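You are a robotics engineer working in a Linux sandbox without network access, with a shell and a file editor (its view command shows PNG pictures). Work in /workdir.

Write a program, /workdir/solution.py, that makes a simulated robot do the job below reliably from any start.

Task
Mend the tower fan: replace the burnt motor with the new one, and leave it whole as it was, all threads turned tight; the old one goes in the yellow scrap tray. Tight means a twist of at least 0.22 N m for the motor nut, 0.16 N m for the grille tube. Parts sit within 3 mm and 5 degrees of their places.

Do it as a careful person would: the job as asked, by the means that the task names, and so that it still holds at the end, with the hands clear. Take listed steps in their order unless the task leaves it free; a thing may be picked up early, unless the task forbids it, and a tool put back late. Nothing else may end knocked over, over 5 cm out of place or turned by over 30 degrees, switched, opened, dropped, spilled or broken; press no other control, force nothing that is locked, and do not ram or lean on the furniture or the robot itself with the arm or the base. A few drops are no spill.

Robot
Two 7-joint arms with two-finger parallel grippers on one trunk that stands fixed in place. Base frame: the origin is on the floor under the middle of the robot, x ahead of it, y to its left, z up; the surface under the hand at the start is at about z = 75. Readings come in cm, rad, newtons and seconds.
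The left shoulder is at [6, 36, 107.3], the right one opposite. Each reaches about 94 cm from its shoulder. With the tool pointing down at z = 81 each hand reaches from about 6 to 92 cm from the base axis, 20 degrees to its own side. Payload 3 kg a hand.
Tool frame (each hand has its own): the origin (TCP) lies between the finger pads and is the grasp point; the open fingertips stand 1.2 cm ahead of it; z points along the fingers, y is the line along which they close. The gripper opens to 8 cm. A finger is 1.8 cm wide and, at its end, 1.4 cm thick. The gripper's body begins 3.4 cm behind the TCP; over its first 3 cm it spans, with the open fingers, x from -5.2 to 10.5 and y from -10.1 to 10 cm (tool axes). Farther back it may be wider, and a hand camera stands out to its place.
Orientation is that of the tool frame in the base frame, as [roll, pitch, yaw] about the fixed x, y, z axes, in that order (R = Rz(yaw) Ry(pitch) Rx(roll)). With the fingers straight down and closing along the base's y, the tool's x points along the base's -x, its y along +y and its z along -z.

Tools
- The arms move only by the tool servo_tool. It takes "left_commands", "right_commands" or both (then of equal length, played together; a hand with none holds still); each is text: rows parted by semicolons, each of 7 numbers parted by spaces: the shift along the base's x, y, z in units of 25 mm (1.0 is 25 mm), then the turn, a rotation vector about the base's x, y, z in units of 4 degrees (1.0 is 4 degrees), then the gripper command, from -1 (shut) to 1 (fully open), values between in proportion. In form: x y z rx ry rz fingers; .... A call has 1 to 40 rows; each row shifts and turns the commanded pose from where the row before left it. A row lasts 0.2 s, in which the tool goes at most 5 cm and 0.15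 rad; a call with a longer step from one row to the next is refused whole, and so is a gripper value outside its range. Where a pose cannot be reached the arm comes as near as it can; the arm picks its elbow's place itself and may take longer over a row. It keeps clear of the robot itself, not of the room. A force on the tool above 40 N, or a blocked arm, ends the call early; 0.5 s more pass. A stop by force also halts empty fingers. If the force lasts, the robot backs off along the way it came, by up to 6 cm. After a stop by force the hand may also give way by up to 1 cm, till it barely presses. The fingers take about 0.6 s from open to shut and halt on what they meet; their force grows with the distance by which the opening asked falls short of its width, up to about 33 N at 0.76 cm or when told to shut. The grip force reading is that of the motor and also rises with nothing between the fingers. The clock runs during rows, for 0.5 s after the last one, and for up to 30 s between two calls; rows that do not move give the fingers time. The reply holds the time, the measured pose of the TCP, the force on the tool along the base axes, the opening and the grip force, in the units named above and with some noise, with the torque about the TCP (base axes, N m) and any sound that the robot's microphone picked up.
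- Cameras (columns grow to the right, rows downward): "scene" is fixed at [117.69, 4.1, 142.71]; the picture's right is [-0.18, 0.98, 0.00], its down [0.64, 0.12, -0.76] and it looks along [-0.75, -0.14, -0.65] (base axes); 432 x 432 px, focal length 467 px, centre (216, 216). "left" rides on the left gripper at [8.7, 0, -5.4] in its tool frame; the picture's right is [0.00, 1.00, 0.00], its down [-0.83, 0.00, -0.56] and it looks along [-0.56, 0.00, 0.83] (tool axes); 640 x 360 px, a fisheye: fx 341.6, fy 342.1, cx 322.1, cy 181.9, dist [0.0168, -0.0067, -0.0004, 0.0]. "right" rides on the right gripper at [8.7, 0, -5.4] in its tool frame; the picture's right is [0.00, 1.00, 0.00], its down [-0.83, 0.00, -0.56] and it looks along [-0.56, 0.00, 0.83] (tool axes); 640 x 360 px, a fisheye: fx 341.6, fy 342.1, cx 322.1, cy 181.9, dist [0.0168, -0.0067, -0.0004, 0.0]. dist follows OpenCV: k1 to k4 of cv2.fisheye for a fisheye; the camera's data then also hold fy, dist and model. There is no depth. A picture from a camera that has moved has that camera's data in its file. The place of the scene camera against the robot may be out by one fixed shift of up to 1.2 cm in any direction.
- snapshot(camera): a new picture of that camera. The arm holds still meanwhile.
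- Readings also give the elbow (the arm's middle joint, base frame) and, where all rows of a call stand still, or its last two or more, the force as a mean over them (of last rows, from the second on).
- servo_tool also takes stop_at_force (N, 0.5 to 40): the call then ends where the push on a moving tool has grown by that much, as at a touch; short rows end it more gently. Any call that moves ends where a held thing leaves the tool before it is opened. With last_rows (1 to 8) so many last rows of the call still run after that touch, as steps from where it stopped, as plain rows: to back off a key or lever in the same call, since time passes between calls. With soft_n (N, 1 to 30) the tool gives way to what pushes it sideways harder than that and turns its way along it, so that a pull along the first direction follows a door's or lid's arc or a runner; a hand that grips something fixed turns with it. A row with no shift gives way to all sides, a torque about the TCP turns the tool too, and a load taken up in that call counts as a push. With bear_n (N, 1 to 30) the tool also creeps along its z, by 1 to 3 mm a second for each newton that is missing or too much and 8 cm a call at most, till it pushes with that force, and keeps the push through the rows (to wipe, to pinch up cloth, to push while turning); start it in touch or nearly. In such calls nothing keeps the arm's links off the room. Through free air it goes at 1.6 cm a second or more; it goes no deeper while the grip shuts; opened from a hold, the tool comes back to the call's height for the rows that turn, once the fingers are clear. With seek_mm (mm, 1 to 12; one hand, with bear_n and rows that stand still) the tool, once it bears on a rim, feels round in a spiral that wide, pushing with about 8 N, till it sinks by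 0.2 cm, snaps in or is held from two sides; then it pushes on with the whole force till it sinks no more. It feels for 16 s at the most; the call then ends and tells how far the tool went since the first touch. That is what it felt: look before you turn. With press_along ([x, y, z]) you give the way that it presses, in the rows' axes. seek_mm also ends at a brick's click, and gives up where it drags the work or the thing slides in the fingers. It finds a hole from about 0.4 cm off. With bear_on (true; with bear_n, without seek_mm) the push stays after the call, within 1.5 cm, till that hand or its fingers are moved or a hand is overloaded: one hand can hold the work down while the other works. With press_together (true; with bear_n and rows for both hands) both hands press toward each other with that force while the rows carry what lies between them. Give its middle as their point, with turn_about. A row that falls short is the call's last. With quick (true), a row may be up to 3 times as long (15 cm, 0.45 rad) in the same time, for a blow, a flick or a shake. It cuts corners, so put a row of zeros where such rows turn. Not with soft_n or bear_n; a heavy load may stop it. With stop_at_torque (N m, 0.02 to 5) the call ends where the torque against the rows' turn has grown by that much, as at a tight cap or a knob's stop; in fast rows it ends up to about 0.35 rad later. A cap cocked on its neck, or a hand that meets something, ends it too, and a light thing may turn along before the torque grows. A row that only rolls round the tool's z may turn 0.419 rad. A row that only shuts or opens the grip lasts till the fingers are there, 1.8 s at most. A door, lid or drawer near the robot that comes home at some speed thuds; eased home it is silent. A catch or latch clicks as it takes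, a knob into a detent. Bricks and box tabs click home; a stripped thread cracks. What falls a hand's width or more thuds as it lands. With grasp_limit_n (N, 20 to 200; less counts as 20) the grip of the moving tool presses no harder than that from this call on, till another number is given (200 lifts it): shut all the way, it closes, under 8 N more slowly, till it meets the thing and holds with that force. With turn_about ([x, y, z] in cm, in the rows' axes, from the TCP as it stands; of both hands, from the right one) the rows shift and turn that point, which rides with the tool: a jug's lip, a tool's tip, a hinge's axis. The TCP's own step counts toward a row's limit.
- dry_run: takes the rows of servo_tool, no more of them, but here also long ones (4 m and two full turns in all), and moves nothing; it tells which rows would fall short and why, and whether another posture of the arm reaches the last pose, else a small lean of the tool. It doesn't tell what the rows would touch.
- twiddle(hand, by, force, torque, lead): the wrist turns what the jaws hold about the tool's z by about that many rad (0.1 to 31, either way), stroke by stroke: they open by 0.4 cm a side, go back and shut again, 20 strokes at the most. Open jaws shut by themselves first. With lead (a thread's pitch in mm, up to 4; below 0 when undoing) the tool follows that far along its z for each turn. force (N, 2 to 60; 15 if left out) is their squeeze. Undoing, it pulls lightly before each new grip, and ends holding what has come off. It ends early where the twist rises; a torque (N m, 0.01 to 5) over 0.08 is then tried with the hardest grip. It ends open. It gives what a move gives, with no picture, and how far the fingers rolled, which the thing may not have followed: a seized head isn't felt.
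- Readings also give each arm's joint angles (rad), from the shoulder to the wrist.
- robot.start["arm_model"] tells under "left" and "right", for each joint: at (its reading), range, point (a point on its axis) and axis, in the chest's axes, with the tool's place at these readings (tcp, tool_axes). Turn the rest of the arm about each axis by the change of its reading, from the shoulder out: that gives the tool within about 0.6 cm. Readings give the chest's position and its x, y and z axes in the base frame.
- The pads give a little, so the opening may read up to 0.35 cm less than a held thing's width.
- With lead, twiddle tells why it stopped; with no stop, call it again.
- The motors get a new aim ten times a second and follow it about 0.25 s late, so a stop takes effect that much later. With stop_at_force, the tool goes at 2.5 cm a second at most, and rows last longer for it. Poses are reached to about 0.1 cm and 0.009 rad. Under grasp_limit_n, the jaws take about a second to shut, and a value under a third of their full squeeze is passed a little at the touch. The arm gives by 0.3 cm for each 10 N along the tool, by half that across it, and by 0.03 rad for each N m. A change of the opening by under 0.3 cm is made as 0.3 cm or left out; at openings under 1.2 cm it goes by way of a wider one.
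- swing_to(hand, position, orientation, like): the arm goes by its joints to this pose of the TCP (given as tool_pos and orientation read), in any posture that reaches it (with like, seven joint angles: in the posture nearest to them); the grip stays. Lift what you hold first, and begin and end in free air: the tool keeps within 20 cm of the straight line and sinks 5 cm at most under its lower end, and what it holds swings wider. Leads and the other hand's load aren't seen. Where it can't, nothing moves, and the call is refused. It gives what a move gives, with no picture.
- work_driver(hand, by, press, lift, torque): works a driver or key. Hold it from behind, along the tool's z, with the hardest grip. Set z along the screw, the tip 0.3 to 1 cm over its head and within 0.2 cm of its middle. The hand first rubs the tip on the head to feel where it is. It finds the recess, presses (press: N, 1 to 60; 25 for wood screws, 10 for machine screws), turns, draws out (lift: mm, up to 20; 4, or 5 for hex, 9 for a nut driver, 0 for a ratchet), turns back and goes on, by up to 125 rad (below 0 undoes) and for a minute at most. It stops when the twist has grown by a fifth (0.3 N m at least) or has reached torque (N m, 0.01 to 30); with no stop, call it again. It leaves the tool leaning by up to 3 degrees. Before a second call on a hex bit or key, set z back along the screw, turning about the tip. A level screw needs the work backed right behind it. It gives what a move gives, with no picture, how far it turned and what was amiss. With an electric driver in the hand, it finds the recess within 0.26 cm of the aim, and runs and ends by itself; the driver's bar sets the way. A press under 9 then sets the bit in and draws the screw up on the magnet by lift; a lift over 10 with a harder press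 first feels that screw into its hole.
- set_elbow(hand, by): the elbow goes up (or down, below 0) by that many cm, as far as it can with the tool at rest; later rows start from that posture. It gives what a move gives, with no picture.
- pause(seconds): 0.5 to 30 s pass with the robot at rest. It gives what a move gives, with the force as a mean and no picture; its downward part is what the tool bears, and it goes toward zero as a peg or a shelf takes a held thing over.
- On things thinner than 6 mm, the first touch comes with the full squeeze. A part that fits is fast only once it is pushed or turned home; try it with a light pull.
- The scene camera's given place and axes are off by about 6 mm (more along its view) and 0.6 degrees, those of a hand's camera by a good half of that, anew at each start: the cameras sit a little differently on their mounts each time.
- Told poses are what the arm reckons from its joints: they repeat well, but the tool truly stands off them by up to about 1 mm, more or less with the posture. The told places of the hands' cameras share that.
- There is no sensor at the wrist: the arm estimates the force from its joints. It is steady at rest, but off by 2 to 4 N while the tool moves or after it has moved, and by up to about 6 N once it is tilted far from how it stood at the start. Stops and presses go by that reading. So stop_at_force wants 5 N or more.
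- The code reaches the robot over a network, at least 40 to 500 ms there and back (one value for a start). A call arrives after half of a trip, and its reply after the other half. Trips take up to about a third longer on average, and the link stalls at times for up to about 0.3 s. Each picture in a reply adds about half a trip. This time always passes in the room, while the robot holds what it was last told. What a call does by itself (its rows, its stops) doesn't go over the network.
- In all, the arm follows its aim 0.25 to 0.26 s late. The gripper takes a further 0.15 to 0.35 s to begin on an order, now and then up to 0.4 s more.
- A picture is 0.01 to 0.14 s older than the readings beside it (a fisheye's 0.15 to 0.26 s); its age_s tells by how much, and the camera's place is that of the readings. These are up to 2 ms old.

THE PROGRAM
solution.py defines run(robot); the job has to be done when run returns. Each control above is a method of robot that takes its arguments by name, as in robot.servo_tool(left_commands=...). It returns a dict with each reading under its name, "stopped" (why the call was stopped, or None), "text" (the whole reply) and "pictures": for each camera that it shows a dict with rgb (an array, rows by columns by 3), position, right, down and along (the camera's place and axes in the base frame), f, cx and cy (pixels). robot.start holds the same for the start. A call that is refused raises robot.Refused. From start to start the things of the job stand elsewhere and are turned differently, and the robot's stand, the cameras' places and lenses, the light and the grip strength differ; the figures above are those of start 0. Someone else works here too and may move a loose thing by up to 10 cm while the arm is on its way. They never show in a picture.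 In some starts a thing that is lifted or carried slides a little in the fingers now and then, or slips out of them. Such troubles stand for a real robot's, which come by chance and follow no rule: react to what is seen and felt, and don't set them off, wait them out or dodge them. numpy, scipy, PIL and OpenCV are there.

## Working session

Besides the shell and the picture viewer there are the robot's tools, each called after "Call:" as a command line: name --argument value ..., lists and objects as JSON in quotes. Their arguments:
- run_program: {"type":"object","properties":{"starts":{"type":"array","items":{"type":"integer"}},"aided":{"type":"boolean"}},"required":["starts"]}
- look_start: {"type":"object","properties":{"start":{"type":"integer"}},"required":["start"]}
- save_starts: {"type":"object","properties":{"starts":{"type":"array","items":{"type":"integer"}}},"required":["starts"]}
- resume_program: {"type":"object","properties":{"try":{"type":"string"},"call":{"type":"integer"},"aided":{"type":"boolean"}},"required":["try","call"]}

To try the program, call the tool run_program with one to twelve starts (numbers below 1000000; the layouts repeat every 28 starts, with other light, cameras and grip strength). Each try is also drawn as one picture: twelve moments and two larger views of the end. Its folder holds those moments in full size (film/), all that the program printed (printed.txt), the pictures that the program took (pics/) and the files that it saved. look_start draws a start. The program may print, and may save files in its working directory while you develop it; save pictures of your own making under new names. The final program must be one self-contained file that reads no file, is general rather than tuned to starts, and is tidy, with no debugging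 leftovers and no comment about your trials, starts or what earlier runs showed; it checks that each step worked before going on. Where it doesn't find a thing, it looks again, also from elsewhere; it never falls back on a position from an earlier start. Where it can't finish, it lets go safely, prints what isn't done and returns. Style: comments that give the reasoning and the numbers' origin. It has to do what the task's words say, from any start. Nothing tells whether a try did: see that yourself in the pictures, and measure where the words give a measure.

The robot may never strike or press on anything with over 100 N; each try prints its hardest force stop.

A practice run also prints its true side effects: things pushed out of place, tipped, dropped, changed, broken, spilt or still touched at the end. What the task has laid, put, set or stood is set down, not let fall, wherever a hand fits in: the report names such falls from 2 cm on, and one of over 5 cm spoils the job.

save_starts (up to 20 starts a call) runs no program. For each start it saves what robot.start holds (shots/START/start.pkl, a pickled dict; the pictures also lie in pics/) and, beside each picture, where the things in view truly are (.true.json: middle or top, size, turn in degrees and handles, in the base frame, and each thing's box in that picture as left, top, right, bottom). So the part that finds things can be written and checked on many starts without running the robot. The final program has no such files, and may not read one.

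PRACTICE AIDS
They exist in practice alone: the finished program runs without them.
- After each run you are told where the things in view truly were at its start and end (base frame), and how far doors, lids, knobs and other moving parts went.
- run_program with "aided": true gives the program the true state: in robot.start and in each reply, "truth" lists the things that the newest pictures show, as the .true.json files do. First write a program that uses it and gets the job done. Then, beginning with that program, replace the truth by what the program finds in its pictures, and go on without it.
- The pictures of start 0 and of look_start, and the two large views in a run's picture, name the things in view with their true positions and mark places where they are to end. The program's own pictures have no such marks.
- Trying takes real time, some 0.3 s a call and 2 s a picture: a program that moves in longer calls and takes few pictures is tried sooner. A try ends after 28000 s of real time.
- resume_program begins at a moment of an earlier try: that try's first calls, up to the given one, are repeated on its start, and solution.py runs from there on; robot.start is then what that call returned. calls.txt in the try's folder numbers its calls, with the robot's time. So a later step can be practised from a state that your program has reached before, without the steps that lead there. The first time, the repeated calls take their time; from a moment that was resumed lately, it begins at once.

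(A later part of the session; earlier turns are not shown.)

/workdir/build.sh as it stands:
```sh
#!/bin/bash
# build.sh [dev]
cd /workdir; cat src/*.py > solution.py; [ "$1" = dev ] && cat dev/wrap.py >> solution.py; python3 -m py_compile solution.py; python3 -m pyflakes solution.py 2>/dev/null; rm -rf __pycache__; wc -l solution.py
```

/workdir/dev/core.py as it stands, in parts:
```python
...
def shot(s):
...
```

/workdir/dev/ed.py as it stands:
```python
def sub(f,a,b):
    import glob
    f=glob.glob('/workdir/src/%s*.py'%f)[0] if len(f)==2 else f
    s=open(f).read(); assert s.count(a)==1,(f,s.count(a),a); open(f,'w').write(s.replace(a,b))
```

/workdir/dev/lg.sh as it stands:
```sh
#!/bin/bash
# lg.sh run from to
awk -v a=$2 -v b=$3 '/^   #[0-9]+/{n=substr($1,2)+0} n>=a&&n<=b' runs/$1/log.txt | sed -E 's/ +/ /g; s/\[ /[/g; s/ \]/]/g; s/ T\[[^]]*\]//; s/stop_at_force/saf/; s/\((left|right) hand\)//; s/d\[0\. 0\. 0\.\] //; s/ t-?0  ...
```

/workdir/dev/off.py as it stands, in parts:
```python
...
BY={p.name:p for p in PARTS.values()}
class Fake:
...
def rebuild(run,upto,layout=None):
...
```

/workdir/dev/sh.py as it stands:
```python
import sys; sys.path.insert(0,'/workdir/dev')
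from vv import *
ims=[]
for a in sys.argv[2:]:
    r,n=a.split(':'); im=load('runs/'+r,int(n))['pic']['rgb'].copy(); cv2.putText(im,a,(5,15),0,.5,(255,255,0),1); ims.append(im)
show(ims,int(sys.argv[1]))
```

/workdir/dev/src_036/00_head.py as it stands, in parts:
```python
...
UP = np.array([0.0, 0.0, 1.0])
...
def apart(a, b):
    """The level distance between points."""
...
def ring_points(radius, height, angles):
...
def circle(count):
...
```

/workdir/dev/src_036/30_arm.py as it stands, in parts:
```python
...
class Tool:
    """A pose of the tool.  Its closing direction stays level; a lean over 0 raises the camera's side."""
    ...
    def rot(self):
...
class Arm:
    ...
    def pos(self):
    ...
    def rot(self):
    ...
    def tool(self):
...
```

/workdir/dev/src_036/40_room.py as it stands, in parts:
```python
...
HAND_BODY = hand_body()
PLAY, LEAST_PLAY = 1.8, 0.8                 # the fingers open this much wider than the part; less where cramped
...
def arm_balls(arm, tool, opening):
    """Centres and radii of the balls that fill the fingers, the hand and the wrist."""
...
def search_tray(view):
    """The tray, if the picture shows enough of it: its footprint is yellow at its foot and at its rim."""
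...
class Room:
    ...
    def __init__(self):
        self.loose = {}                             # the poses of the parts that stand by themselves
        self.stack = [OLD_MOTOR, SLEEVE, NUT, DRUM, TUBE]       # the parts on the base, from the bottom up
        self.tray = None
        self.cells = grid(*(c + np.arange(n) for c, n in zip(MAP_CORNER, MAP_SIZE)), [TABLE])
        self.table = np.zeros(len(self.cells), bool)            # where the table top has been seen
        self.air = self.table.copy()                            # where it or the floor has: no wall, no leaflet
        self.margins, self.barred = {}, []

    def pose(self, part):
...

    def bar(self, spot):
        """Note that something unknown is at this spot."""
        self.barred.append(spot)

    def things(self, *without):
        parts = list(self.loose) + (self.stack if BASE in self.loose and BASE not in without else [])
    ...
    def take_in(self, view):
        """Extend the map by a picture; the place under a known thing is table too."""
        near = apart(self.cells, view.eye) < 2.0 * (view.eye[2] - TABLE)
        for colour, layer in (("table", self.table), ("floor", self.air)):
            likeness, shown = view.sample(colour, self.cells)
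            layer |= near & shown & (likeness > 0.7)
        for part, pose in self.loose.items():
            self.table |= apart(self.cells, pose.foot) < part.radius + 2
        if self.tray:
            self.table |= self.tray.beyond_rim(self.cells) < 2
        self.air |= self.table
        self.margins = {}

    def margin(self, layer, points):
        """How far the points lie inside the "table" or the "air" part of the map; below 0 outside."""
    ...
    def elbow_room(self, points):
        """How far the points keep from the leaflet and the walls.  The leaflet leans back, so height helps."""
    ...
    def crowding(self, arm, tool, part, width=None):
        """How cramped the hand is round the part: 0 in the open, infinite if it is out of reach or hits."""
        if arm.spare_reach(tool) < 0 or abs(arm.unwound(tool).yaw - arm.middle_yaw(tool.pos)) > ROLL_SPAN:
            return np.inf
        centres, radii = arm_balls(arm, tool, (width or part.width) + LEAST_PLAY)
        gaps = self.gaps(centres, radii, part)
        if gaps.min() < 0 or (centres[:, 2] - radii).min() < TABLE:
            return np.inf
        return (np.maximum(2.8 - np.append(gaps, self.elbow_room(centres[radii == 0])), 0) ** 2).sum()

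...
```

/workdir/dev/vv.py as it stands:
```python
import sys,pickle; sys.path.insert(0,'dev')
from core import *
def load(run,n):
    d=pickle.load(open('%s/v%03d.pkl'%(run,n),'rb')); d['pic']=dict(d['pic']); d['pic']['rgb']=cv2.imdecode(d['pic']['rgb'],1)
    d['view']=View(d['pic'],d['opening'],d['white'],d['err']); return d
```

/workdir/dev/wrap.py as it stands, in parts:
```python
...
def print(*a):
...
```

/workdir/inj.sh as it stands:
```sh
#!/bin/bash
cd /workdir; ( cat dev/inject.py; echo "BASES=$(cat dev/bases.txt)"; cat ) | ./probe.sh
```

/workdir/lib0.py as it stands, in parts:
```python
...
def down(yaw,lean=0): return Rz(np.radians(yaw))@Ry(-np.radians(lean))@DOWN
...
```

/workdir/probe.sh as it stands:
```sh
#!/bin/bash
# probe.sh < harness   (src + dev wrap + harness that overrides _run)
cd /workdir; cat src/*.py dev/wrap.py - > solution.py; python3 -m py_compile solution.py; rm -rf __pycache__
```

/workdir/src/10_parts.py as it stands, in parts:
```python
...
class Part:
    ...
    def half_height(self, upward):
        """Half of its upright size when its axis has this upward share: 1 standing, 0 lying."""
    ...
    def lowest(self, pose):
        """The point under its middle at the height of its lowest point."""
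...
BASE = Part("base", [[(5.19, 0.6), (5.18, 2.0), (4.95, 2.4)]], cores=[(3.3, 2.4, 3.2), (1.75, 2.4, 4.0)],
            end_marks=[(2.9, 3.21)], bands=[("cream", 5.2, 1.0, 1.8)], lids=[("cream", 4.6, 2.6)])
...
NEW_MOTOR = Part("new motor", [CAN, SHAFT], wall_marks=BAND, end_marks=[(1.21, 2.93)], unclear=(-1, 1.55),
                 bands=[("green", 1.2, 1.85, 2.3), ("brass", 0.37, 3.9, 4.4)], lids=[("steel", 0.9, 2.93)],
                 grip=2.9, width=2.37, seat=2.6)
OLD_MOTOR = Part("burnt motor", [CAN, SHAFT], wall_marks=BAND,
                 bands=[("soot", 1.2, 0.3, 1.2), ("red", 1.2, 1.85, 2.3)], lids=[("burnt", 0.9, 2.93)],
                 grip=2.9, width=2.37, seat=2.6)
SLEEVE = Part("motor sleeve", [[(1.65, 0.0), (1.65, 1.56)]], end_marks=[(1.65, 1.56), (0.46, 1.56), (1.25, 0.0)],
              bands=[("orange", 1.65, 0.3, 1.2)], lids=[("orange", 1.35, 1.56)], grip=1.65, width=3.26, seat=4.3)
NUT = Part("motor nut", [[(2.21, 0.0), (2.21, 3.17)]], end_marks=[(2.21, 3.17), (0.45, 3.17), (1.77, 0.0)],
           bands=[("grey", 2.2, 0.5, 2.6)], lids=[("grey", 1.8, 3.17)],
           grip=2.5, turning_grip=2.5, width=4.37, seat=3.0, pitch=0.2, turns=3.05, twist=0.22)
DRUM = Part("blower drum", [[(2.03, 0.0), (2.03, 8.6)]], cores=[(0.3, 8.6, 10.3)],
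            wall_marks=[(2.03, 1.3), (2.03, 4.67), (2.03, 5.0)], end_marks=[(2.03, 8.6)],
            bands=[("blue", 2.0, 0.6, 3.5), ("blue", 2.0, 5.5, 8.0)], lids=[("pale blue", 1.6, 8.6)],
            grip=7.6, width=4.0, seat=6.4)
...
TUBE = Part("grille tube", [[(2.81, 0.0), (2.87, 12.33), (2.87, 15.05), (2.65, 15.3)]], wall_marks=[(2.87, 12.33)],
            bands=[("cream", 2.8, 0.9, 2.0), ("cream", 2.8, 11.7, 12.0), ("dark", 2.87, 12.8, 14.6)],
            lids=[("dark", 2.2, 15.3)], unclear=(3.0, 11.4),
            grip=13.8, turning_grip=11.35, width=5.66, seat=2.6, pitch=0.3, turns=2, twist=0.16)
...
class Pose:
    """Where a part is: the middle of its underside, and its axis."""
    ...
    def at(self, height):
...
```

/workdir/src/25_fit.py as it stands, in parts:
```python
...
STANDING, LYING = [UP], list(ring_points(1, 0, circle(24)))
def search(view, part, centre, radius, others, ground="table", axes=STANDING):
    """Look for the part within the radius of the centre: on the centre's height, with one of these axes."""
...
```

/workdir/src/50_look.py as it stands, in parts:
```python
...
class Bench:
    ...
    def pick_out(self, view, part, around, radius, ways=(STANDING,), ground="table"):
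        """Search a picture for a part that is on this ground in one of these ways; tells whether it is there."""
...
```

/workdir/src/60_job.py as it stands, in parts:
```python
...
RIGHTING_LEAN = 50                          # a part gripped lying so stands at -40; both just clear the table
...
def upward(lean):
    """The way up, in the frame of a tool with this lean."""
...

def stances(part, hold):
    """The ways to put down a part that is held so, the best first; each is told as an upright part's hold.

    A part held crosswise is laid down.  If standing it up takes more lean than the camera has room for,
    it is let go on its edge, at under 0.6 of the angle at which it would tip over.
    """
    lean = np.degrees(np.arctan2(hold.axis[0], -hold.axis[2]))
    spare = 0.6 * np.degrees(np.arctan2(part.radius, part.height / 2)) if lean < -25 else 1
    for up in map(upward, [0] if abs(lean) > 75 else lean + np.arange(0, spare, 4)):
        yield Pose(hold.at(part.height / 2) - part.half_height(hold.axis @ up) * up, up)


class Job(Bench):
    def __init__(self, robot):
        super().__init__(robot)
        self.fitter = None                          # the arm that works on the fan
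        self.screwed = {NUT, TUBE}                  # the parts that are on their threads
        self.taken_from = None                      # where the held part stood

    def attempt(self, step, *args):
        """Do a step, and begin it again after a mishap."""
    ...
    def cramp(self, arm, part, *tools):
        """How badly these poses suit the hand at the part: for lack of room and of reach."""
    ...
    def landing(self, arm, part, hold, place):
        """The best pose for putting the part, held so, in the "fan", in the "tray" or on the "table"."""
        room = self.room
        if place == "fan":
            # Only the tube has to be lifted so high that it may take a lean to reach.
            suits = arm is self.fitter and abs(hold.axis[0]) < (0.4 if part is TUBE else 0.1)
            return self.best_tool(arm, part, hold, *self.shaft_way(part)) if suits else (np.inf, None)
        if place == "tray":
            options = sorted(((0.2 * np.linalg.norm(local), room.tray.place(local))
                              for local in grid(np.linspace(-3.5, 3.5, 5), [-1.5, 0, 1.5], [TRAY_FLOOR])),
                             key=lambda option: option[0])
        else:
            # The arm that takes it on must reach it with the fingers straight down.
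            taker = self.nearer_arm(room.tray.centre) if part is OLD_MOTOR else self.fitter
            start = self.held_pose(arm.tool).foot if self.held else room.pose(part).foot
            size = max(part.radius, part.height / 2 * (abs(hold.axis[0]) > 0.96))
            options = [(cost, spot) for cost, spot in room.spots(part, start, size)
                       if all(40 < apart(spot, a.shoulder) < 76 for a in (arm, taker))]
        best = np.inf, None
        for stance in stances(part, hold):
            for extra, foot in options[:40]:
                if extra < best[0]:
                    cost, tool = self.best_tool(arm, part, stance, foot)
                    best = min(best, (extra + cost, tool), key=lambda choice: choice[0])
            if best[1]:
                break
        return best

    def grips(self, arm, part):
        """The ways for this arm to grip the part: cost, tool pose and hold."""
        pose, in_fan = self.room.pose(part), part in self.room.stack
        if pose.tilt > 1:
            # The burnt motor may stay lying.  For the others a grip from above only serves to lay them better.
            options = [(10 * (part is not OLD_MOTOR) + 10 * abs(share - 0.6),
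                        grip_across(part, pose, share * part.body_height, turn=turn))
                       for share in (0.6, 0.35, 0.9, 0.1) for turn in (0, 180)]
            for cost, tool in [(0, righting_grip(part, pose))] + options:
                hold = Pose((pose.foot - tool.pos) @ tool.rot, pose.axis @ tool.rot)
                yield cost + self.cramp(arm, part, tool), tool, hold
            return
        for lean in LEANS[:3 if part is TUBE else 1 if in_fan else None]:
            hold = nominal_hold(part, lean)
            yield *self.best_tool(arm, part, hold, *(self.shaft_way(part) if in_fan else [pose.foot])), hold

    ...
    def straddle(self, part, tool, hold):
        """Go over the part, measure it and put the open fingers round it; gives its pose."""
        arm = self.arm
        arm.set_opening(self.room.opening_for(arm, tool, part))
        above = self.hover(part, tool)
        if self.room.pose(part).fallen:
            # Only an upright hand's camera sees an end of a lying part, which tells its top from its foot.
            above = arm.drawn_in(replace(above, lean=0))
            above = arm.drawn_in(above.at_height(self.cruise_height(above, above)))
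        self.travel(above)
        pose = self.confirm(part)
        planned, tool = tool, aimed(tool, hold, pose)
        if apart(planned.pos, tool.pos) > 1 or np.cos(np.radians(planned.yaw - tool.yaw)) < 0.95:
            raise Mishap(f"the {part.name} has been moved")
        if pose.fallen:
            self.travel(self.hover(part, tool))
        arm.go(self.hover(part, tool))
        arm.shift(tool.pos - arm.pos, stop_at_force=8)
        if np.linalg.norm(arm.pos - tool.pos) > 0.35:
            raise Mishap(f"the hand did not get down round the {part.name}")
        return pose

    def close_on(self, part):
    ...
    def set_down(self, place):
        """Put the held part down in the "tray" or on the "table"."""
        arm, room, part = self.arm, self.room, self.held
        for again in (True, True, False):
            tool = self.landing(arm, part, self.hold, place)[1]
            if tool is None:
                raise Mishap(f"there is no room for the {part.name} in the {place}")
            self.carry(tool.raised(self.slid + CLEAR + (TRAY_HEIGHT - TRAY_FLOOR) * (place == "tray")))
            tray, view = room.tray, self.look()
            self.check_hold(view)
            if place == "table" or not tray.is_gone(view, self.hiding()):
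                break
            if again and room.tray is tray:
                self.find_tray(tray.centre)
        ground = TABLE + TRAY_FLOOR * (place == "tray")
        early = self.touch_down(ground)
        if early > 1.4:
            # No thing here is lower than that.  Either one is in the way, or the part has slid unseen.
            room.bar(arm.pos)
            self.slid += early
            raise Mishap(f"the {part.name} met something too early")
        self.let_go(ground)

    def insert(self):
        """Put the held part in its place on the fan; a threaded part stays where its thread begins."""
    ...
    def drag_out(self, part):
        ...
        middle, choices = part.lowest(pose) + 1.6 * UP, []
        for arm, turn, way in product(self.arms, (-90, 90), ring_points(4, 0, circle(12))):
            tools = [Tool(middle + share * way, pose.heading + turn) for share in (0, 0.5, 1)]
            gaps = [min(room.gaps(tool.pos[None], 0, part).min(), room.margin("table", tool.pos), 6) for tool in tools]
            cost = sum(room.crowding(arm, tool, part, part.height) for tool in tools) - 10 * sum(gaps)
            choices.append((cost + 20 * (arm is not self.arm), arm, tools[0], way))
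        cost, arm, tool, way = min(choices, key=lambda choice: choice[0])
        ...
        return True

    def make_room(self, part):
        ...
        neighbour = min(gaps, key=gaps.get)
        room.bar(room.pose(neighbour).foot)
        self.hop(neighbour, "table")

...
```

```bash
cd /workdir; dev/lg.sh 037_start0 153 172 200 | cut -c1-170; echo; dev/lg.sh 037_start2 138 156 200 | cut -c1-170; echo; dev/lg.sh 037_start4 158 174 200 | cut -c1-170; echo;  dev/lg.sh 037_start1 154 191 200 | grep -v "look\|held" | cut -c1-150; python3 dev/sh.py 3 037_start0:155 037_start0:158 037_start1:156 037_start1:191 037_start2:149 037_start4:170
```

```text
 #153 297s(1) r n3 d[0. 0. 0.39] -> [73.71 -13.27 85.41] y19.0 l-0.2 F[0.6 -0.9 -2.4] w4.20 
 #154 301s(3) r n13 d[-9.53 -3.17 20.59] -> [64.14 -16.45 106.02] y18.6 l-0.0 F[3.3 -0.1 -1.3] w4.20 
 #155 look 
 sight base [74.45 -12.34 75.] e0.99 c0.89 err[-0.05 0.06 0.] tilt0 yaw170.0
 #156 304s(2) r n1 -> [64.15 -16.44 106.02] y18.6 l-0.0 F[3.4 0. -1.4] w4.20 
 #157 307s(3) r n14 d[1.38 -6.32 -25.5] t-9 -> [65.54 -22.68 80.45] y9.1 l0.1 F[1.1 0.6 -0.2] w4.20 
 #158 look 
 sight burnt motor [63.03 -23.46 76.21] e0.90 c0.84 err[-0. 0.06 0.01] tilt90 yaw100.0
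 #159 309s(2) r n3 d[0.09 -0.32 0.07] t1 -> [65.63 -23.04 80.57] y9.7 l0.1 F[1.5 1.8 -0.5] w4.20 
 #160 311s(2) r n3 d[-0. 0.04 -0.05] -> [65.62 -22.97 80.56] y10.1 l-0.2 F[2.2 1. 1.1] w4.20 
 #161 312s(1) r n9 d[0.01 -0.03 -3.91] -> [65.64 -22.99 80.35] y10.1 l-0.1 F[1.7 -0.2 -0.4] w4.20 saf=8 stopped in row 2 : FORCE
again: the hand did not get down round the burnt motor
 #162 313s(1) r n1 -> [65.66 -23. 80.37] y10.1 l-0.2 F[1.7 -0.2 -0.5] w6.00 
 #163 315s(2) r n9 d[0. 0. 7.] -> [65.6 -23.07 87.37] y10.1 l-0.2 F[1.9 -0.7 -3.4] w6.00 
 #164 317s(1) r n1 -> [65.6 -23.05 87.46] y10.1 l-0.2 F[1.8 -0.8 -3.4] w4.20 
 #165 319s(1) r n6 d[0.03 0.05 -6.94] -> [65.66 -23.02 80.5] y10.1 l-0.2 F[0.8 0.6 0.4] w4.20 
 #166 look 
 sight burnt motor [63.01 -23.5 76.21] e0.91 c0.85 err[-0.02 0.03 0.01] tilt90 yaw100.0
 #167 321s(1) r n3 d[-0.05 -0.01 0.02] -> [65.58 -22.98 80.51] y10.1 l0.3 F[1.3 0.5 -0.8] w4.20 
 #168 322s(1) r n3 d[0.03 -0.05 0.01] -> [65.66 -23.07 80.5] y10.1 l-0.2 F[0.9 0.5 -0.4] w4.20 
 #169 323s(1) r n9 d[-0.05 0.04 -3.85] -> [65.67 -22.96 80.11] y10.3 l-0.1 F[1. 0.5 -0.5] w4.20 saf=8 stopped in row 3 : FORCE
again: the hand did not get down round the burnt motor
 #170 324s(1) r n1 -> [65.65 -22.96 80.12] y10.3 l0.0 F[1.7 0.9 -0.6] w6.00 
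 #171 327s(2) r n9 d[0. 0. 7.] -> [65.63 -23.04 87.08] y10.3 l0.0 F[1.9 0. -4.5] w6.00 
 #172 328s(1) r n1 -> [65.63 -23.04 87.07] y10.3 l0.0 F[1.9 0. -4.7] w4.20 

 #138 274s(1) l n3 d[0. 0. 1.03] -> [73.75 13.25 85.51] y-19.1 l-0.1 F[-2.2 -0.2 -1.1] w5.04 
 #139 277s(3) l n13 d[-9.46 3.15 20.49] t1 -> [64.29 16.41 105.93] y-18.5 l0.1 F[0.9 -1.1 -0.6] w5.04 
 #140 look 
 sight base [73.92 12.31 75.] e0.97 c0.89 err[-0.08 -0.09 0.] tilt0 yaw-80.0
 #141 283s(4) l n18 d[5.69 -1.92 0.07] t90 -> [69.92 14.52 105.94] y70.9 l0.1 F[-1.6 -1.9 -0.9] w5.04 
 #142 look 
 sight base [73.87 12.37 75.] e0.93 c0.94 err[-0.13 -0.03 0.] tilt0 yaw-80.0
 #143 292s(5) l n34 d[0.06 -0.03 0.06] t-180 -> [69.9 14.52 105.96] y-108.2 l0.2 F[1.2 -0.6 0.1] w5.04 
 #144 look 
 sight base [73.91 12.41 75.] e0.96 c0.93 err[-0.09 0.01 0.] tilt0 yaw-80.0
 perched motor sleeve (array([73.79, 12.96, 81.33]), 37, 98) e0.93 c0.98
 #145 294s(2) l n1 -> [69.9 14.52 105.95] y-108.2 l0.2 F[1.1 -0.7 0.1] w5.04 
 #146 298s(2) l n14 d[3.87 -1.47 -19.9] t26 -> [73.8 13.02 86.1] y-81.8 l-0.3 F[0.1 -0.2 2.3] w5.04 
 #147 look 
 sight motor sleeve [73.84 12.46 80.76] e0.96 c1.00 err[-0.12 -0.07 -0.12] tilt36 yaw-78.0
 #148 300s(1) l n3 d[-0.04 0. -0.] -> [73.75 13.09 86.08] y-82.3 l0.2 F[0.7 -0.1 0.6] w5.04 
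 #149 302s(2) l n11 d[0.01 -0.07 -4.58] -> [73.75 12.97 81.46] y-82.3 l0.2 F[1.1 1.2 1.6] w5.04 saf=8 
 #150 304s(2) l n1 -> [73.75 12.97 81.47] y-82.3 l0.2 F[1.2 1.1 1.6] w3.22 
 #151 306s(3) l n7 d[0. 0. 1.6] -> [73.77 12.95 83.07] y-82.3 l0.2 F[0.5 0.4 -1.8] w3.22 saf=15 
 #152 look 
 held motor sleeve slide 0.00 best other e0.46 c0.97 nominal err[-0.17 0.1 -0.32] tilt35 yaw-77.0
again: there is no room for the motor sleeve in the table
 #153 308s(2) l n1 -> [73.77 12.95 83.07] y-82.3 l0.2 F[0.4 0.4 -1.9] w3.22 
 #154 309s(2) l n4 d[0. 0. -1.36] -> [73.76 12.97 81.7] y-82.3 l0.2 F[1.7 -0.8 1.7] w3.22 saf=8 
 #155 311s(3) l n13 d[0. 0. -1.39] -> [73.76 12.98 81.44] y-82.3 l0.2 F[0.8 0.1 0.5] w3.22 saf=5 stopped in row 7 : FORCE
 #156 312s(2) l n1 -> [73.75 12.98 81.43] y-82.3 l0.2 F[0.6 0.2 0.1] w5.04 

 #158 321s(1) l n4 d[0. 0. 1.79] -> [73. 18.03 85.35] y-14.6 l0.0 F[-0.5 -0.5 1.] w4.21 
 #159 324s(3) l n13 d[-9.62 2.56 20.65] -> [63.39 20.61 106.03] y-15.0 l0.0 F[-0.1 0.2 1.1] w4.21 
 #160 look 
 sight base [73.98 18.02 75.] e0.96 c0.99 err[0.18 -0.08 0.] tilt0 yaw-116.0
 #161 332s(4) l n18 d[5.78 -1.57 -0.03] t90 -> [69.16 19.04 106.01] y74.8 l0.1 F[-0.1 1.7 1.7] w4.21 
 #162 look 
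 sight base [73.92 17.98 75.] e0.97 c0.91 err[0.12 -0.12 0.] tilt0 yaw-116.0
 #163 343s(6) l n34 d[0.01 -0. -0.01] t-180 -> [69.15 19.03 106.03] y-105.1 l-0.1 F[-0.7 0.2 0.7] w4.21 
 #164 look 
 sight base [73.93 18.02 75.] e0.99 c0.99 err[0.13 -0.08 0.] tilt0 yaw-116.0
 perched burnt motor (array([75.05, 18.7 , 80.19]), 70, 31) e0.89 c0.82
 #165 348s(3) l n1 -> [69.15 19.04 106.03] y-105.1 l-0.1 F[-0.7 0.4 0.5] w4.21 
 #166 356s(6) l n33 d[6.13 -0.2 -20.8] t136 -> [75.16 18.83 85.25] y31.5 l0.0 F[-0.7 0.8 1.4] w4.21 
 #167 look 
 sight burnt motor [73.12 17.56 79.41] e0.88 c0.90 err[0.15 -0.06 -0.08] tilt69 yaw-81.0
 #168 358s(1) l n3 d[0.08 0.02 -0.01] -> [75.27 18.81 85.28] y31.5 l0.0 F[-0.2 1. 1.2] w4.21 
 #169 359s(1) l n3 d[-0.03 0.04 -0.04] -> [75.26 18.88 85.17] y31.1 l-0.0 F[-0.4 1. 0.2] w4.21 
 #170 362s(2) l n11 d[-0.02 -0.03 -4.87] -> [75.25 18.83 80.27] y31.1 l-0.0 F[0.1 1.5 1.] w4.21 saf=8 
 #171 364s(2) l n1 -> [75.25 18.86 80.27] y31.1 l-0.0 F[-0.7 0.8 1.] w2.35 
 #172 366s(3) l n7 d[0. 0. 1.6] -> [75.22 18.87 81.91] y31.1 l-0.0 F[0.4 0.6 -0.7] w2.35 saf=15 
 #173 look 
 held burnt motor slide 0.00 best other e0.36 c0.85 nominal err[0.08 -0.01 -0.12] tilt70 yaw-82.0
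again: there is no room for the burnt motor in the table
 #174 370s(4) l n1 -> [75.22 18.87 81.91] y31.1 l-0.0 F[0.4 0.6 -0.6] w2.35 
again: there is no room for the burnt motor in the table

 #154 286s(1) l n1 -> [73.07 4.9 83.57] y-24.2 l0.0 F[-0.1 0.1 -1.6] w4.21 
 #155 290s(2) l n14 d[-9.02 4.18 22.43] t-1 -> [64.06 9.09 105.96] y-24.7 l0.0 F[0. 0.4 -1.5] w4.21 
 sight base [74.79 4.93 75.] e1.00 c0.99 err[0.09 0.13 0.] tilt0 yaw-128.0
again: the hand has no room at the burnt motor
 #157 294s(3) l n1 -> [64.07 9.08 105.95] y-24.7 l0.0 F[0. 0.4 -1.6] w6.01 
 #158 294s(1) l n1 -> [64.07 9.07 105.95] y-24.7 l0.0 F[0. 0.3 -1.6] w6.01 
 #159 300s(5) l n27 d[0. 2.92 -24.68] t92 -> [64.11 11.93 81.29] y67.5 l-0.2 F[0.7 0.1 -0.7] w6.01 
 sight motor nut [64.11 12.02 75.] e0.84 c0.97 err[0.11 0.12 0.] tilt0 yaw119.0
 #161 302s(1) l n3 d[-0. 0.09 -0.02] -> [64.11 12.04 81.32] y67.5 l-0.2 F[1.2 -0.3 -0.5] w6.01 
 #162 304s(2) l n9 d[-0. -0.02 -3.82] -> [64.08 12.04 77.4] y67.5 l0.2 F[-1.4 -1.3 -0.8] w6.01 saf=8 
 #163 306s(2) l n1 -> [64.08 12.04 77.41] y67.5 l0.2 F[-1.2 -1.4 -0.9] w4.41 
 #164 308s(4) l n7 d[0. 0. 1.6] -> [64.1 12.04 78.99] y67.5 l0.2 F[-1.2 -0.9 -2.7] w4.41 saf=15 
 #166 310s(3) l n7 d[0. 0. 5.02] -> [64.05 11.99 84.04] y67.5 l0.2 F[0.2 -1.4 -1.6] w4.39 
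 #168 317s(13) l n28 d[7.95 18. -5.03] t-133 -> [72.02 29.98 79.] y-64.9 l0.1 F[-0.2 0.7 -1.7] w4.39 
 #170 318s(2) l n3 d[0. 0. -0.89] -> [72.03 29.97 78.16] y-64.9 l0.1 F[-0.4 0. -1.8] w4.39 saf=8 
 #171 321s(4) l n14 d[0. 0. -1.45] -> [72.05 29.99 77.42] y-64.9 l0.1 F[-1.1 0.3 -1.1] w4.39 saf=5 stopped in row 10 : FORCE
 #172 322s(1) l n1 -> [72.05 29.99 77.42] y-64.9 l0.1 F[-1.1 0.4 -0.9] w6.19 
 #173 324s(2) l n6 d[0. 0. 3.85] -> [72.03 29.97 81.26] y-64.9 l0.0 F[-0.7 0.1 -1.7] w6.19 
again: the hand has no room at the burnt motor
 #174 325s(1) l n1 -> [72.03 29.97 81.25] y-64.9 l0.0 F[-0.7 0.1 -1.8] w7.99 
 #175 328s(2) l n9 d[0. 0. 7.] -> [71.99 29.97 88.27] y-64.9 l0.1 F[-0.8 0.3 -1.8] w7.99 
 #176 329s(1) l n1 -> [71.99 29.97 88.26] y-64.9 l0.1 F[-0.8 0.4 -1.9] w7.51 
 #177 333s(3) l n18 d[-5.75 -39.87 5.14] t28 -> [66.3 -9.94 93.39] y-37.8 l0.2 F[-0.5 1. -0.1] w7.51 
 sight grille tube [66.26 -9.9 75.] e0.97 c0.76 err[0.16 0.1 0.] tilt0 yaw-69.0
 #179 335s(1) l n3 d[-0.04 0.04 0.01] -> [66.28 -9.85 93.44] y-37.3 l-0.2 F[-0.6 0.6 -0.1] w7.51 
 #180 338s(2) l n11 d[-0.02 -0.05 -4.64] -> [66.26 -10.02 88.86] y-37.3 l-0.2 F[-0.2 0.5 -1.4] w7.51 saf=8 
 #181 339s(3) l n1 -> [66.26 -10.01 88.86] y-37.3 l-0.2 F[-0.1 0.6 -1.4] w5.65 
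 #182 341s(3) l n7 d[0. 0. 1.6] -> [66.28 -10.04 90.49] y-37.3 l-0.2 F[-0.4 0.2 -3.9] w5.65 saf=15 
 #184 344s(5) l n8 d[-8.23 -6.01 -0.03] t-8 -> [58. -16.03 90.42] y-44.7 l-0.1 F[0.7 0.8 -1.8] w5.65 
 #186 346s(2) l n3 d[0. 0. -0.85] -> [58. -16.01 89.52] y-44.7 l-0.1 F[-0.6 1. -1.] w5.65 saf=8 
 #187 348s(5) l n13 d[0. 0. -1.35] -> [57.99 -16.04 88.87] y-44.7 l0.0 F[-1. 1.1 0.1] w5.65 saf=5 stopped in row 11 : FORCE
 #188 350s(2) l n1 -> [57.99 -16.05 88.87] y-44.7 l0.0 F[-0.9 1. 0.] w7.45 
 #189 351s(2) l n6 d[0. 0. 4.53] -> [58.04 -16.01 93.35] y-44.7 l0.0 F[-0.8 0.8 -2.1] w7.45 
again: the hand has no room at the burnt motor
 #190 352s(1) l n1 -> [58.04 -16.01 93.35] y-44.7 l0.0 F[-0.7 0.8 -2.1] w7.96 
 #191 355s(2) l n9 d[0. 0. 7.] -> [58.02 -15.97 100.44] y-44.7 l-0.1 F[-1.7 -0.6 -1.9] w7.96 
Not done: putting the burnt motor in the tray, and all that follows it (Unfinished('no hand gets at the burnt motor')).Traceback (most recent call last):
  File "/workdir/dev/sh.py", line 5, in <module>
    r,n=a.split(':'); im=load('runs/'+r,int(n))['pic']['rgb'].copy(); cv2.putText(im,a,(5,15),0,.5,(255,255,0),1); ims.append(im)
                         ~~~~^^^^^^^^^^^^^^^^^^
  File "/workdir/dev/vv.py", line 4, in load
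    d=pickle.load(open('%s/v%03d.pkl'%(run,n),'rb')); d['pic']=dict(d['pic']); d['pic']['rgb']=cv2.imdecode(d['pic']['rgb'],1)
                  ~~~~^^^^^^^^^^^^^^^^^^^^^^^^^^^^^
FileNotFoundError: [Errno 2] No such file or directory: 'runs/037_start1/v191.pkl'
```

```bash
cd /workdir; ./build.sh; cat > dev/t18.py <<'E'
"""elbow room at every pose of the logs"""
import sys,re; sys.path.insert(0,'/workdir/dev')
from off import *
from multiprocessing import Pool
def one(run):
    st=int(re.search(r'start(\d+)',run).group(1)); start=shot(st%28)[0]
    job=Job(Fake(start)); room=job.room; out=[]
    for l in open(run+'/log.txt'):
        m=re.match(r'\s+#(\d+) look',l)
        if m:
            d=load(run,int(m[1])); v=d['view']
            room.loose={BY[k]:Pose(*q) for k,q in d['loose'].items()}; room.stack=[BY[k] for k in d['stack']]
            room.tray=search_tray(v) or room.tray; room.take_in(v); continue
        m=re.match(r'\s+#(\d+) \S+ ([lr]) n\d+ .*-> \[\s*(\S+)\s+(\S+)\s+(\S+?)\s*\] y(\S+) l(\S+).*stop_at_force=8',l)
        if m and int(m[1])>10:
            arm=job.arms[m[2]=='r']; t=Tool(np.array(m.groups()[2:5],float),float(m[6]),float(m[7]))
            c,r=arm_balls(arm,t,5); out.append((round(room.elbow_room(c[r==0]),1),int(m[1]),t.pos.round(0).tolist(),round(t.yaw),round(t.lean)))
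    return run,sorted(out)[:2]
if __name__=='__main__':
    with Pool(4) as p:
        res=p.map(one,sorted(glob.glob('runs/029*')+glob.glob('runs/032*')+glob.glob('runs/03[4-7]*')))
    for r,o in sorted(res,key=lambda x:x[1][0][0] if x[1] else 99)[:24]: print(r,o)
E
nproc; time python3 dev/t18.py
```

```text
1807 solution.py
2
runs/037_start0 [(np.float64(-4.8), 177, [66.0, -23.0, 77.0], 10, 0), (np.float64(-4.4), 161, [66.0, -23.0, 80.0], 10, 0)]
runs/034_start13 [(np.float64(-0.8), 217, [62.0, 52.0, 78.0], 31, -40), (np.float64(2.1), 203, [64.0, 48.0, 77.0], 42, 0)]
runs/029_start68 [(np.float64(-0.6), 68, [80.0, 38.0, 83.0], 31, 0), (np.float64(4.8), 263, [80.0, 38.0, 83.0], -43, 0)]
runs/029_start58 [(np.float64(0.5), 205, [70.0, 44.0, 77.0], 7, 0), (np.float64(0.7), 134, [70.0, 44.0, 77.0], 7, 0)]
runs/035_start24 [(np.float64(0.7), 141, [62.0, 52.0, 78.0], 1, -40), (np.float64(4.2), 295, [62.0, 52.0, 78.0], 16, 0)]
runs/034_start27 [(np.float64(2.1), 206, [42.0, 12.0, 77.0], -124, 50), (np.float64(4.6), 238, [72.0, 38.0, 77.0], -14, 0)]
runs/029_start71 [(np.float64(2.2), 210, [55.0, -23.0, 78.0], 60, 0), (np.float64(4.3), 117, [62.0, -18.0, 78.0], 18, 0)]
runs/032_start105 [(np.float64(2.5), 202, [66.0, 28.0, 77.0], -7, 0), (np.float64(3.1), 134, [66.0, 28.0, 77.0], -8, 0)]
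runs/029_start76 [(np.float64(2.7), 215, [68.0, 10.0, 78.0], -23, 0), (np.float64(2.8), 118, [68.0, 10.0, 78.0], -22, 0)]
runs/032_start90 [(np.float64(2.7), 134, [66.0, 38.0, 77.0], 2, 0), (np.float64(9.0), 117, [64.0, 18.0, 78.0], -18, 0)]
runs/034_start1 [(np.float64(2.7), 134, [80.0, 32.0, 77.0], -48, 0), (np.float64(13.1), 14, [74.0, 5.0, 92.0], 170, 0)]
runs/035_start1 [(np.float64(2.7), 134, [80.0, 32.0, 77.0], -48, 0), (np.float64(5.0), 264, [80.0, 32.0, 77.0], 57, 0)]
runs/037_start1 [(np.float64(2.7), 134, [80.0, 32.0, 77.0], -48, 0), (np.float64(5.2), 170, [72.0, 30.0, 78.0], -65, 0)]
runs/035_start14 [(np.float64(2.8), 75, [63.0, -16.0, 80.0], -12, 0), (np.float64(2.8), 141, [63.0, -16.0, 81.0], 20, 0)]
runs/034_start0 [(np.float64(2.9), 119, [62.0, -14.0, 78.0], 52, 0), (np.float64(3.1), 134, [54.0, -14.0, 77.0], -65, 0)]
runs/029_start78 [(np.float64(3.0), 180, [46.0, -24.0, 77.0], 17, 0), (np.float64(3.1), 138, [46.0, -24.0, 77.0], 17, 0)]
runs/035_start11 [(np.float64(3.0), 147, [67.0, -12.0, 79.0], -8, 0), (np.float64(4.0), 156, [60.0, 0.0, 78.0], -34, 0)]
runs/029_start79 [(np.float64(3.1), 51, [72.0, 32.0, 90.0], -4, 0), (np.float64(3.5), 218, [76.0, 56.0, 77.0], -29, 0)]
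runs/032_start108 [(np.float64(3.5), 14, [79.0, 28.0, 91.0], -172, 0), (np.float64(5.8), 157, [66.0, -0.0, 78.0], 29, -12)]
runs/034_start11 [(np.float64(3.8), 156, [60.0, 0.0, 78.0], -34, 0), (np.float64(4.2), 147, [67.0, -12.0, 79.0], -8, 0)]
runs/037_start2 [(np.float64(3.8), 117, [72.0, 40.0, 78.0], -11, 0), (np.float64(3.9), 66, [66.0, 26.0, 83.0], -9, 0)]
runs/034_start24 [(np.float64(3.9), 140, [64.0, 42.0, 77.0], -77, 0), (np.float64(3.9), 206, [62.0, 52.0, 78.0], -134, -40)]
runs/032_start103 [(np.float64(4.2), 283, [64.0, 22.0, 83.0], -13, 0), (np.float64(4.3), 66, [64.0, 22.0, 83.0], -13, 0)]
runs/032_start84 [(np.float64(4.2), 194, [62.0, -12.0, 77.0], 23, 0), (np.float64(4.3), 117, [62.0, -12.0, 78.0], 23, 0)]
real	3m15.362s
user	6m21.150s
sys	0m5.556s
```

```bash
cd /workdir; python3 - <<'E'
import sys,re; sys.path.insert(0,'dev')
from ed import sub
sub('40','''        self.margins, self.barred = {}, []
''','''        self.margins = {}
        self.barred, self.blocked = [], []          # spots and tool poses at which something unknown was met
''')
sub('40','''    def bar(self, spot):
        """Note that something unknown is at this spot."""
        self.barred.append(spot)

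''','')
sub('40','''        centres, radii = arm_balls(arm, tool, (width or part.width) + LEAST_PLAY)
''','''        if any(apart(tool.pos, other.pos) < 3 and abs(tool.rot[:, 1] @ other.rot[:, 1]) > 0.97
               and abs(tool.lean - other.lean) < 10 for other in self.blocked):
            return np.inf
        centres, radii = arm_balls(arm, tool, (width or part.width) + LEAST_PLAY)
''')
sub('60','''            room.bar(arm.pos)
''','''            room.barred.append(arm.pos)
''')
sub('60','''        room.bar(room.pose(neighbour).foot)
''','''        room.barred.append(room.pose(neighbour).foot)
''')
sub('60','''        if np.linalg.norm(arm.pos - tool.pos) > 0.35:
''','''        if np.linalg.norm(arm.pos - tool.pos) > 0.35:
            if part not in self.room.stack:
                self.room.blocked.append(tool)
''')
sub('60','''                hold = Pose((pose.foot - tool.pos) @ tool.rot, pose.axis @ tool.rot)
                yield cost + self.cramp(arm, part, tool), tool, hold
''','''                # Here the hand cannot turn its narrow side to the leaflet.  The map may be 2 cm too wary of it.
                if self.room.elbow_room(tool.pos + HAND_BODY[:, :3] @ tool.rot.T) > -2:
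                    hold = Pose((pose.foot - tool.pos) @ tool.rot, pose.axis @ tool.rot)
                    yield cost + self.cramp(arm, part, tool), tool, hold
''')
s=open('src/60_job.py').read()
i,j=s.index('def stances('),s.index('class Job(')
s=s[:i]+'''def stances(part, hold):
    """The ways to put down a part that is held so, the best first; each is told as an upright part's hold.

    If standing it up takes more lean than the camera has room for, it is let go on its edge, at under 0.6
    of the angle at which it would tip over.  Else it is laid down.  If the fingers reach lower than the
    part, it is let go that much over the ground.
    """
    lean = np.degrees(np.arctan2(hold.axis[0], -hold.axis[2]))
    spare = 0.6 * np.degrees(np.arctan2(part.radius, part.height / 2)) if lean < -25 else 1
    for gap, angle in product((0, 0.6, 1.2), [*(lean + np.arange(0, spare, 4)), lean - np.copysign(90, lean)]):
        if abs(angle) < RIGHTING_LEAN + 5:
            up = upward(angle)
            yield Pose(hold.at(part.height / 2) - (part.half_height(hold.axis @ up) + gap) * up, up)


'''+s[j:]
open('src/60_job.py','w').write(s)
sub('60','''part.height / 2 * (abs(hold.axis[0]) > 0.96))''','''part.height / 2 * (abs(hold.axis[0]) > 0.8))''')
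sub('60','''        for arm, turn, way in product(self.arms, (-90, 90), ring_points(4, 0, circle(12))):
            tools = [Tool(middle + share * way, pose.heading + turn) for share in (0, 0.5, 1)]
''','''        for arm, turn, skew, way in product(self.arms, (-90, 90), (0, -15, 15), ring_points(4, 0, circle(12))):
            tools = [Tool(middle + share * way, pose.heading + turn + skew) for share in (0, 0.5, 1)]
''')
sub('60','''            choices.append((cost + 20 * (arm is not self.arm), arm, tools[0], way))''','''            choices.append((cost + abs(skew) + 20 * (arm is not self.arm), arm, tools[0], way))''')
E
./build.sh; cat > dev/t19.py <<'E'
import sys; sys.path.insert(0,'/workdir/dev')
from off import *
def drag(job,part):
    room,pose=job.room,job.room.pose(part); middle, choices = part.lowest(pose) + 1.6 * UP, []
    for arm, turn, skew, way in product(job.arms, (-90, 90), (0, -15, 15), ring_points(4, 0, circle(12))):
        tools = [Tool(middle + share * way, pose.heading + turn + skew) for share in (0, 0.5, 1)]
        gaps = [min(room.gaps(tool.pos[None], 0, part).min(), room.margin("table", tool.pos), 6) for tool in tools]
        cost = sum(room.crowding(arm, tool, part, part.height) for tool in tools) - 10 * sum(gaps)
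        choices.append((cost + abs(skew)+ 20 * (arm is not job.arm), arm.side, skew, tools[0], way, room.elbow_room(tools[0].pos + HAND_BODY[:, :3] @ tools[0].rot.T)))
    print('  drag',min(choices,key=lambda c:c[0]))
def plan(job,part,place):
    t0=time.time()
    try: a,t,h,p=job.plan(part,place); print('  plan',a.side,t,h,p,'%.1fs'%(time.time()-t0)); print('  landing',job.landing(a,part,h,p))
    except Cramped as e: print('  ',e); drag(job,part)
for run,n,part,place in [('037_start0',158,OLD_MOTOR,'tray'),('037_start1',160,OLD_MOTOR,'tray'),('037_start2',147,SLEEVE,'table'),('037_start4',167,OLD_MOTOR,'tray'),('036_start12',139,SLEEVE,'table')]:
    job,d=rebuild('runs/'+run,n)
    if part in job.room.stack:
        job.pick_out(d['view'],part,job.room.loose[BASE].foot,45,(STANDING,LYING))
    print(run,job.room.pose(part)); plan(job,part,place)
E
python3 dev/t19.py
```

```text
1814 solution.py
037_start0 Pose(foot=array([ 62.93, -23.18,  76.21]), axis=array([0.99, 0.16, 0.  ]), perched=False)
   the hand has no room at the burnt motor
  drag (np.float64(-112.45745335099306), 'right', 0, Tool(pos=array([ 65.25, -22.8 ,  76.6 ]), yaw=np.float64(-80.81497943023953), lean=0.0), array([3.46, 2.  , 0.  ]), np.float64(-1.7999999523162842))
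037_start1 Pose(foot=array([60.26,  7.8 , 76.21]), axis=array([ 0.97, -0.26,  0.  ]), perched=False)
   the hand has no room at the burnt motor
  drag (np.float64(-43.301230694311506), 'left', -15, Tool(pos=array([62.53,  7.19, 76.6 ]), yaw=np.float64(-120.15316728088928), lean=0.0), array([-3.46,  2.  ,  0.  ]), np.float64(14.5906982421875))
037_start2 Pose(foot=array([73.85, 12.49, 80.71]), axis=array([-0.08,  0.6 ,  0.8 ]), perched=True)
  plan left Tool(pos=array([73.77, 13.05, 81.46]), yaw=np.float64(278.07914031897667), lean=0) Pose(foot=array([-0.57, -0.  ,  0.75]), axis=array([ 0.6, -0. , -0.8]), perched=False) table 0.0s
  landing (np.float64(3.288019882768899), Tool(pos=array([66.  , -8.  , 76.54]), yaw=np.float64(-126.26915735351538), lean=np.float64(37.17643198780951)))
037_start4 Pose(foot=array([73.16, 17.55, 79.39]), axis=array([0.8 , 0.49, 0.34]), perched=True)
  plan left Tool(pos=array([75.28, 18.84, 80.29]), yaw=np.float64(211.3660325430462), lean=0) Pose(foot=array([-2.48, -0.  ,  0.9 ]), axis=array([ 0.94,  0.  , -0.34]), perched=False) tray 0.3s
  landing (np.float64(6.0597526802922035), Tool(pos=array([64.24, -9.14, 76.61]), yaw=np.float64(-22.737182312486382), lean=np.float64(-19.881100036914788)))
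036_start12 Pose(foot=array([95.28, 31.4 , 76.65]), axis=array([-0.51,  0.86,  0.  ]), perched=False)
   the hand has no room at the motor sleeve
  drag (inf, 'left', 0, Tool(pos=array([94.88, 32.07, 76.6 ]), yaw=np.float64(30.34333581961141), lean=0.0), array([4., 0., 0.]), np.float64(11.596899032592773))
```

```bash
cd /workdir; ./inj.sh <<'E'
SEED=0
O,N,S,U,D,T=OLD_MOTOR,NEW_MOTOR,SLEEVE,NUT,DRUM,TUBE
DROPS={0:[(O,1,4.5,1.2,0),(N,0,4.5,0,35)],
 1:[(O,1,3,1.6,0)],
 2:[(S,1,3.5,0.9,0),(O,1,3,1.0,0)],
 4:[(S,1,3.5,1.0,0),(O,1,3,0.8,0)],
 22:[(N,0,4.5,0,25)],
 15:[(N,0,4.5,0,25),(O,1,3,1.4,0)],
 7:[(N,0,4.5,0,0),(O,1,3,7,0)],
 17:[(N,0,4.5,0,20),(T,0,8,0,0)]}
E
```

```text
(no output)
```

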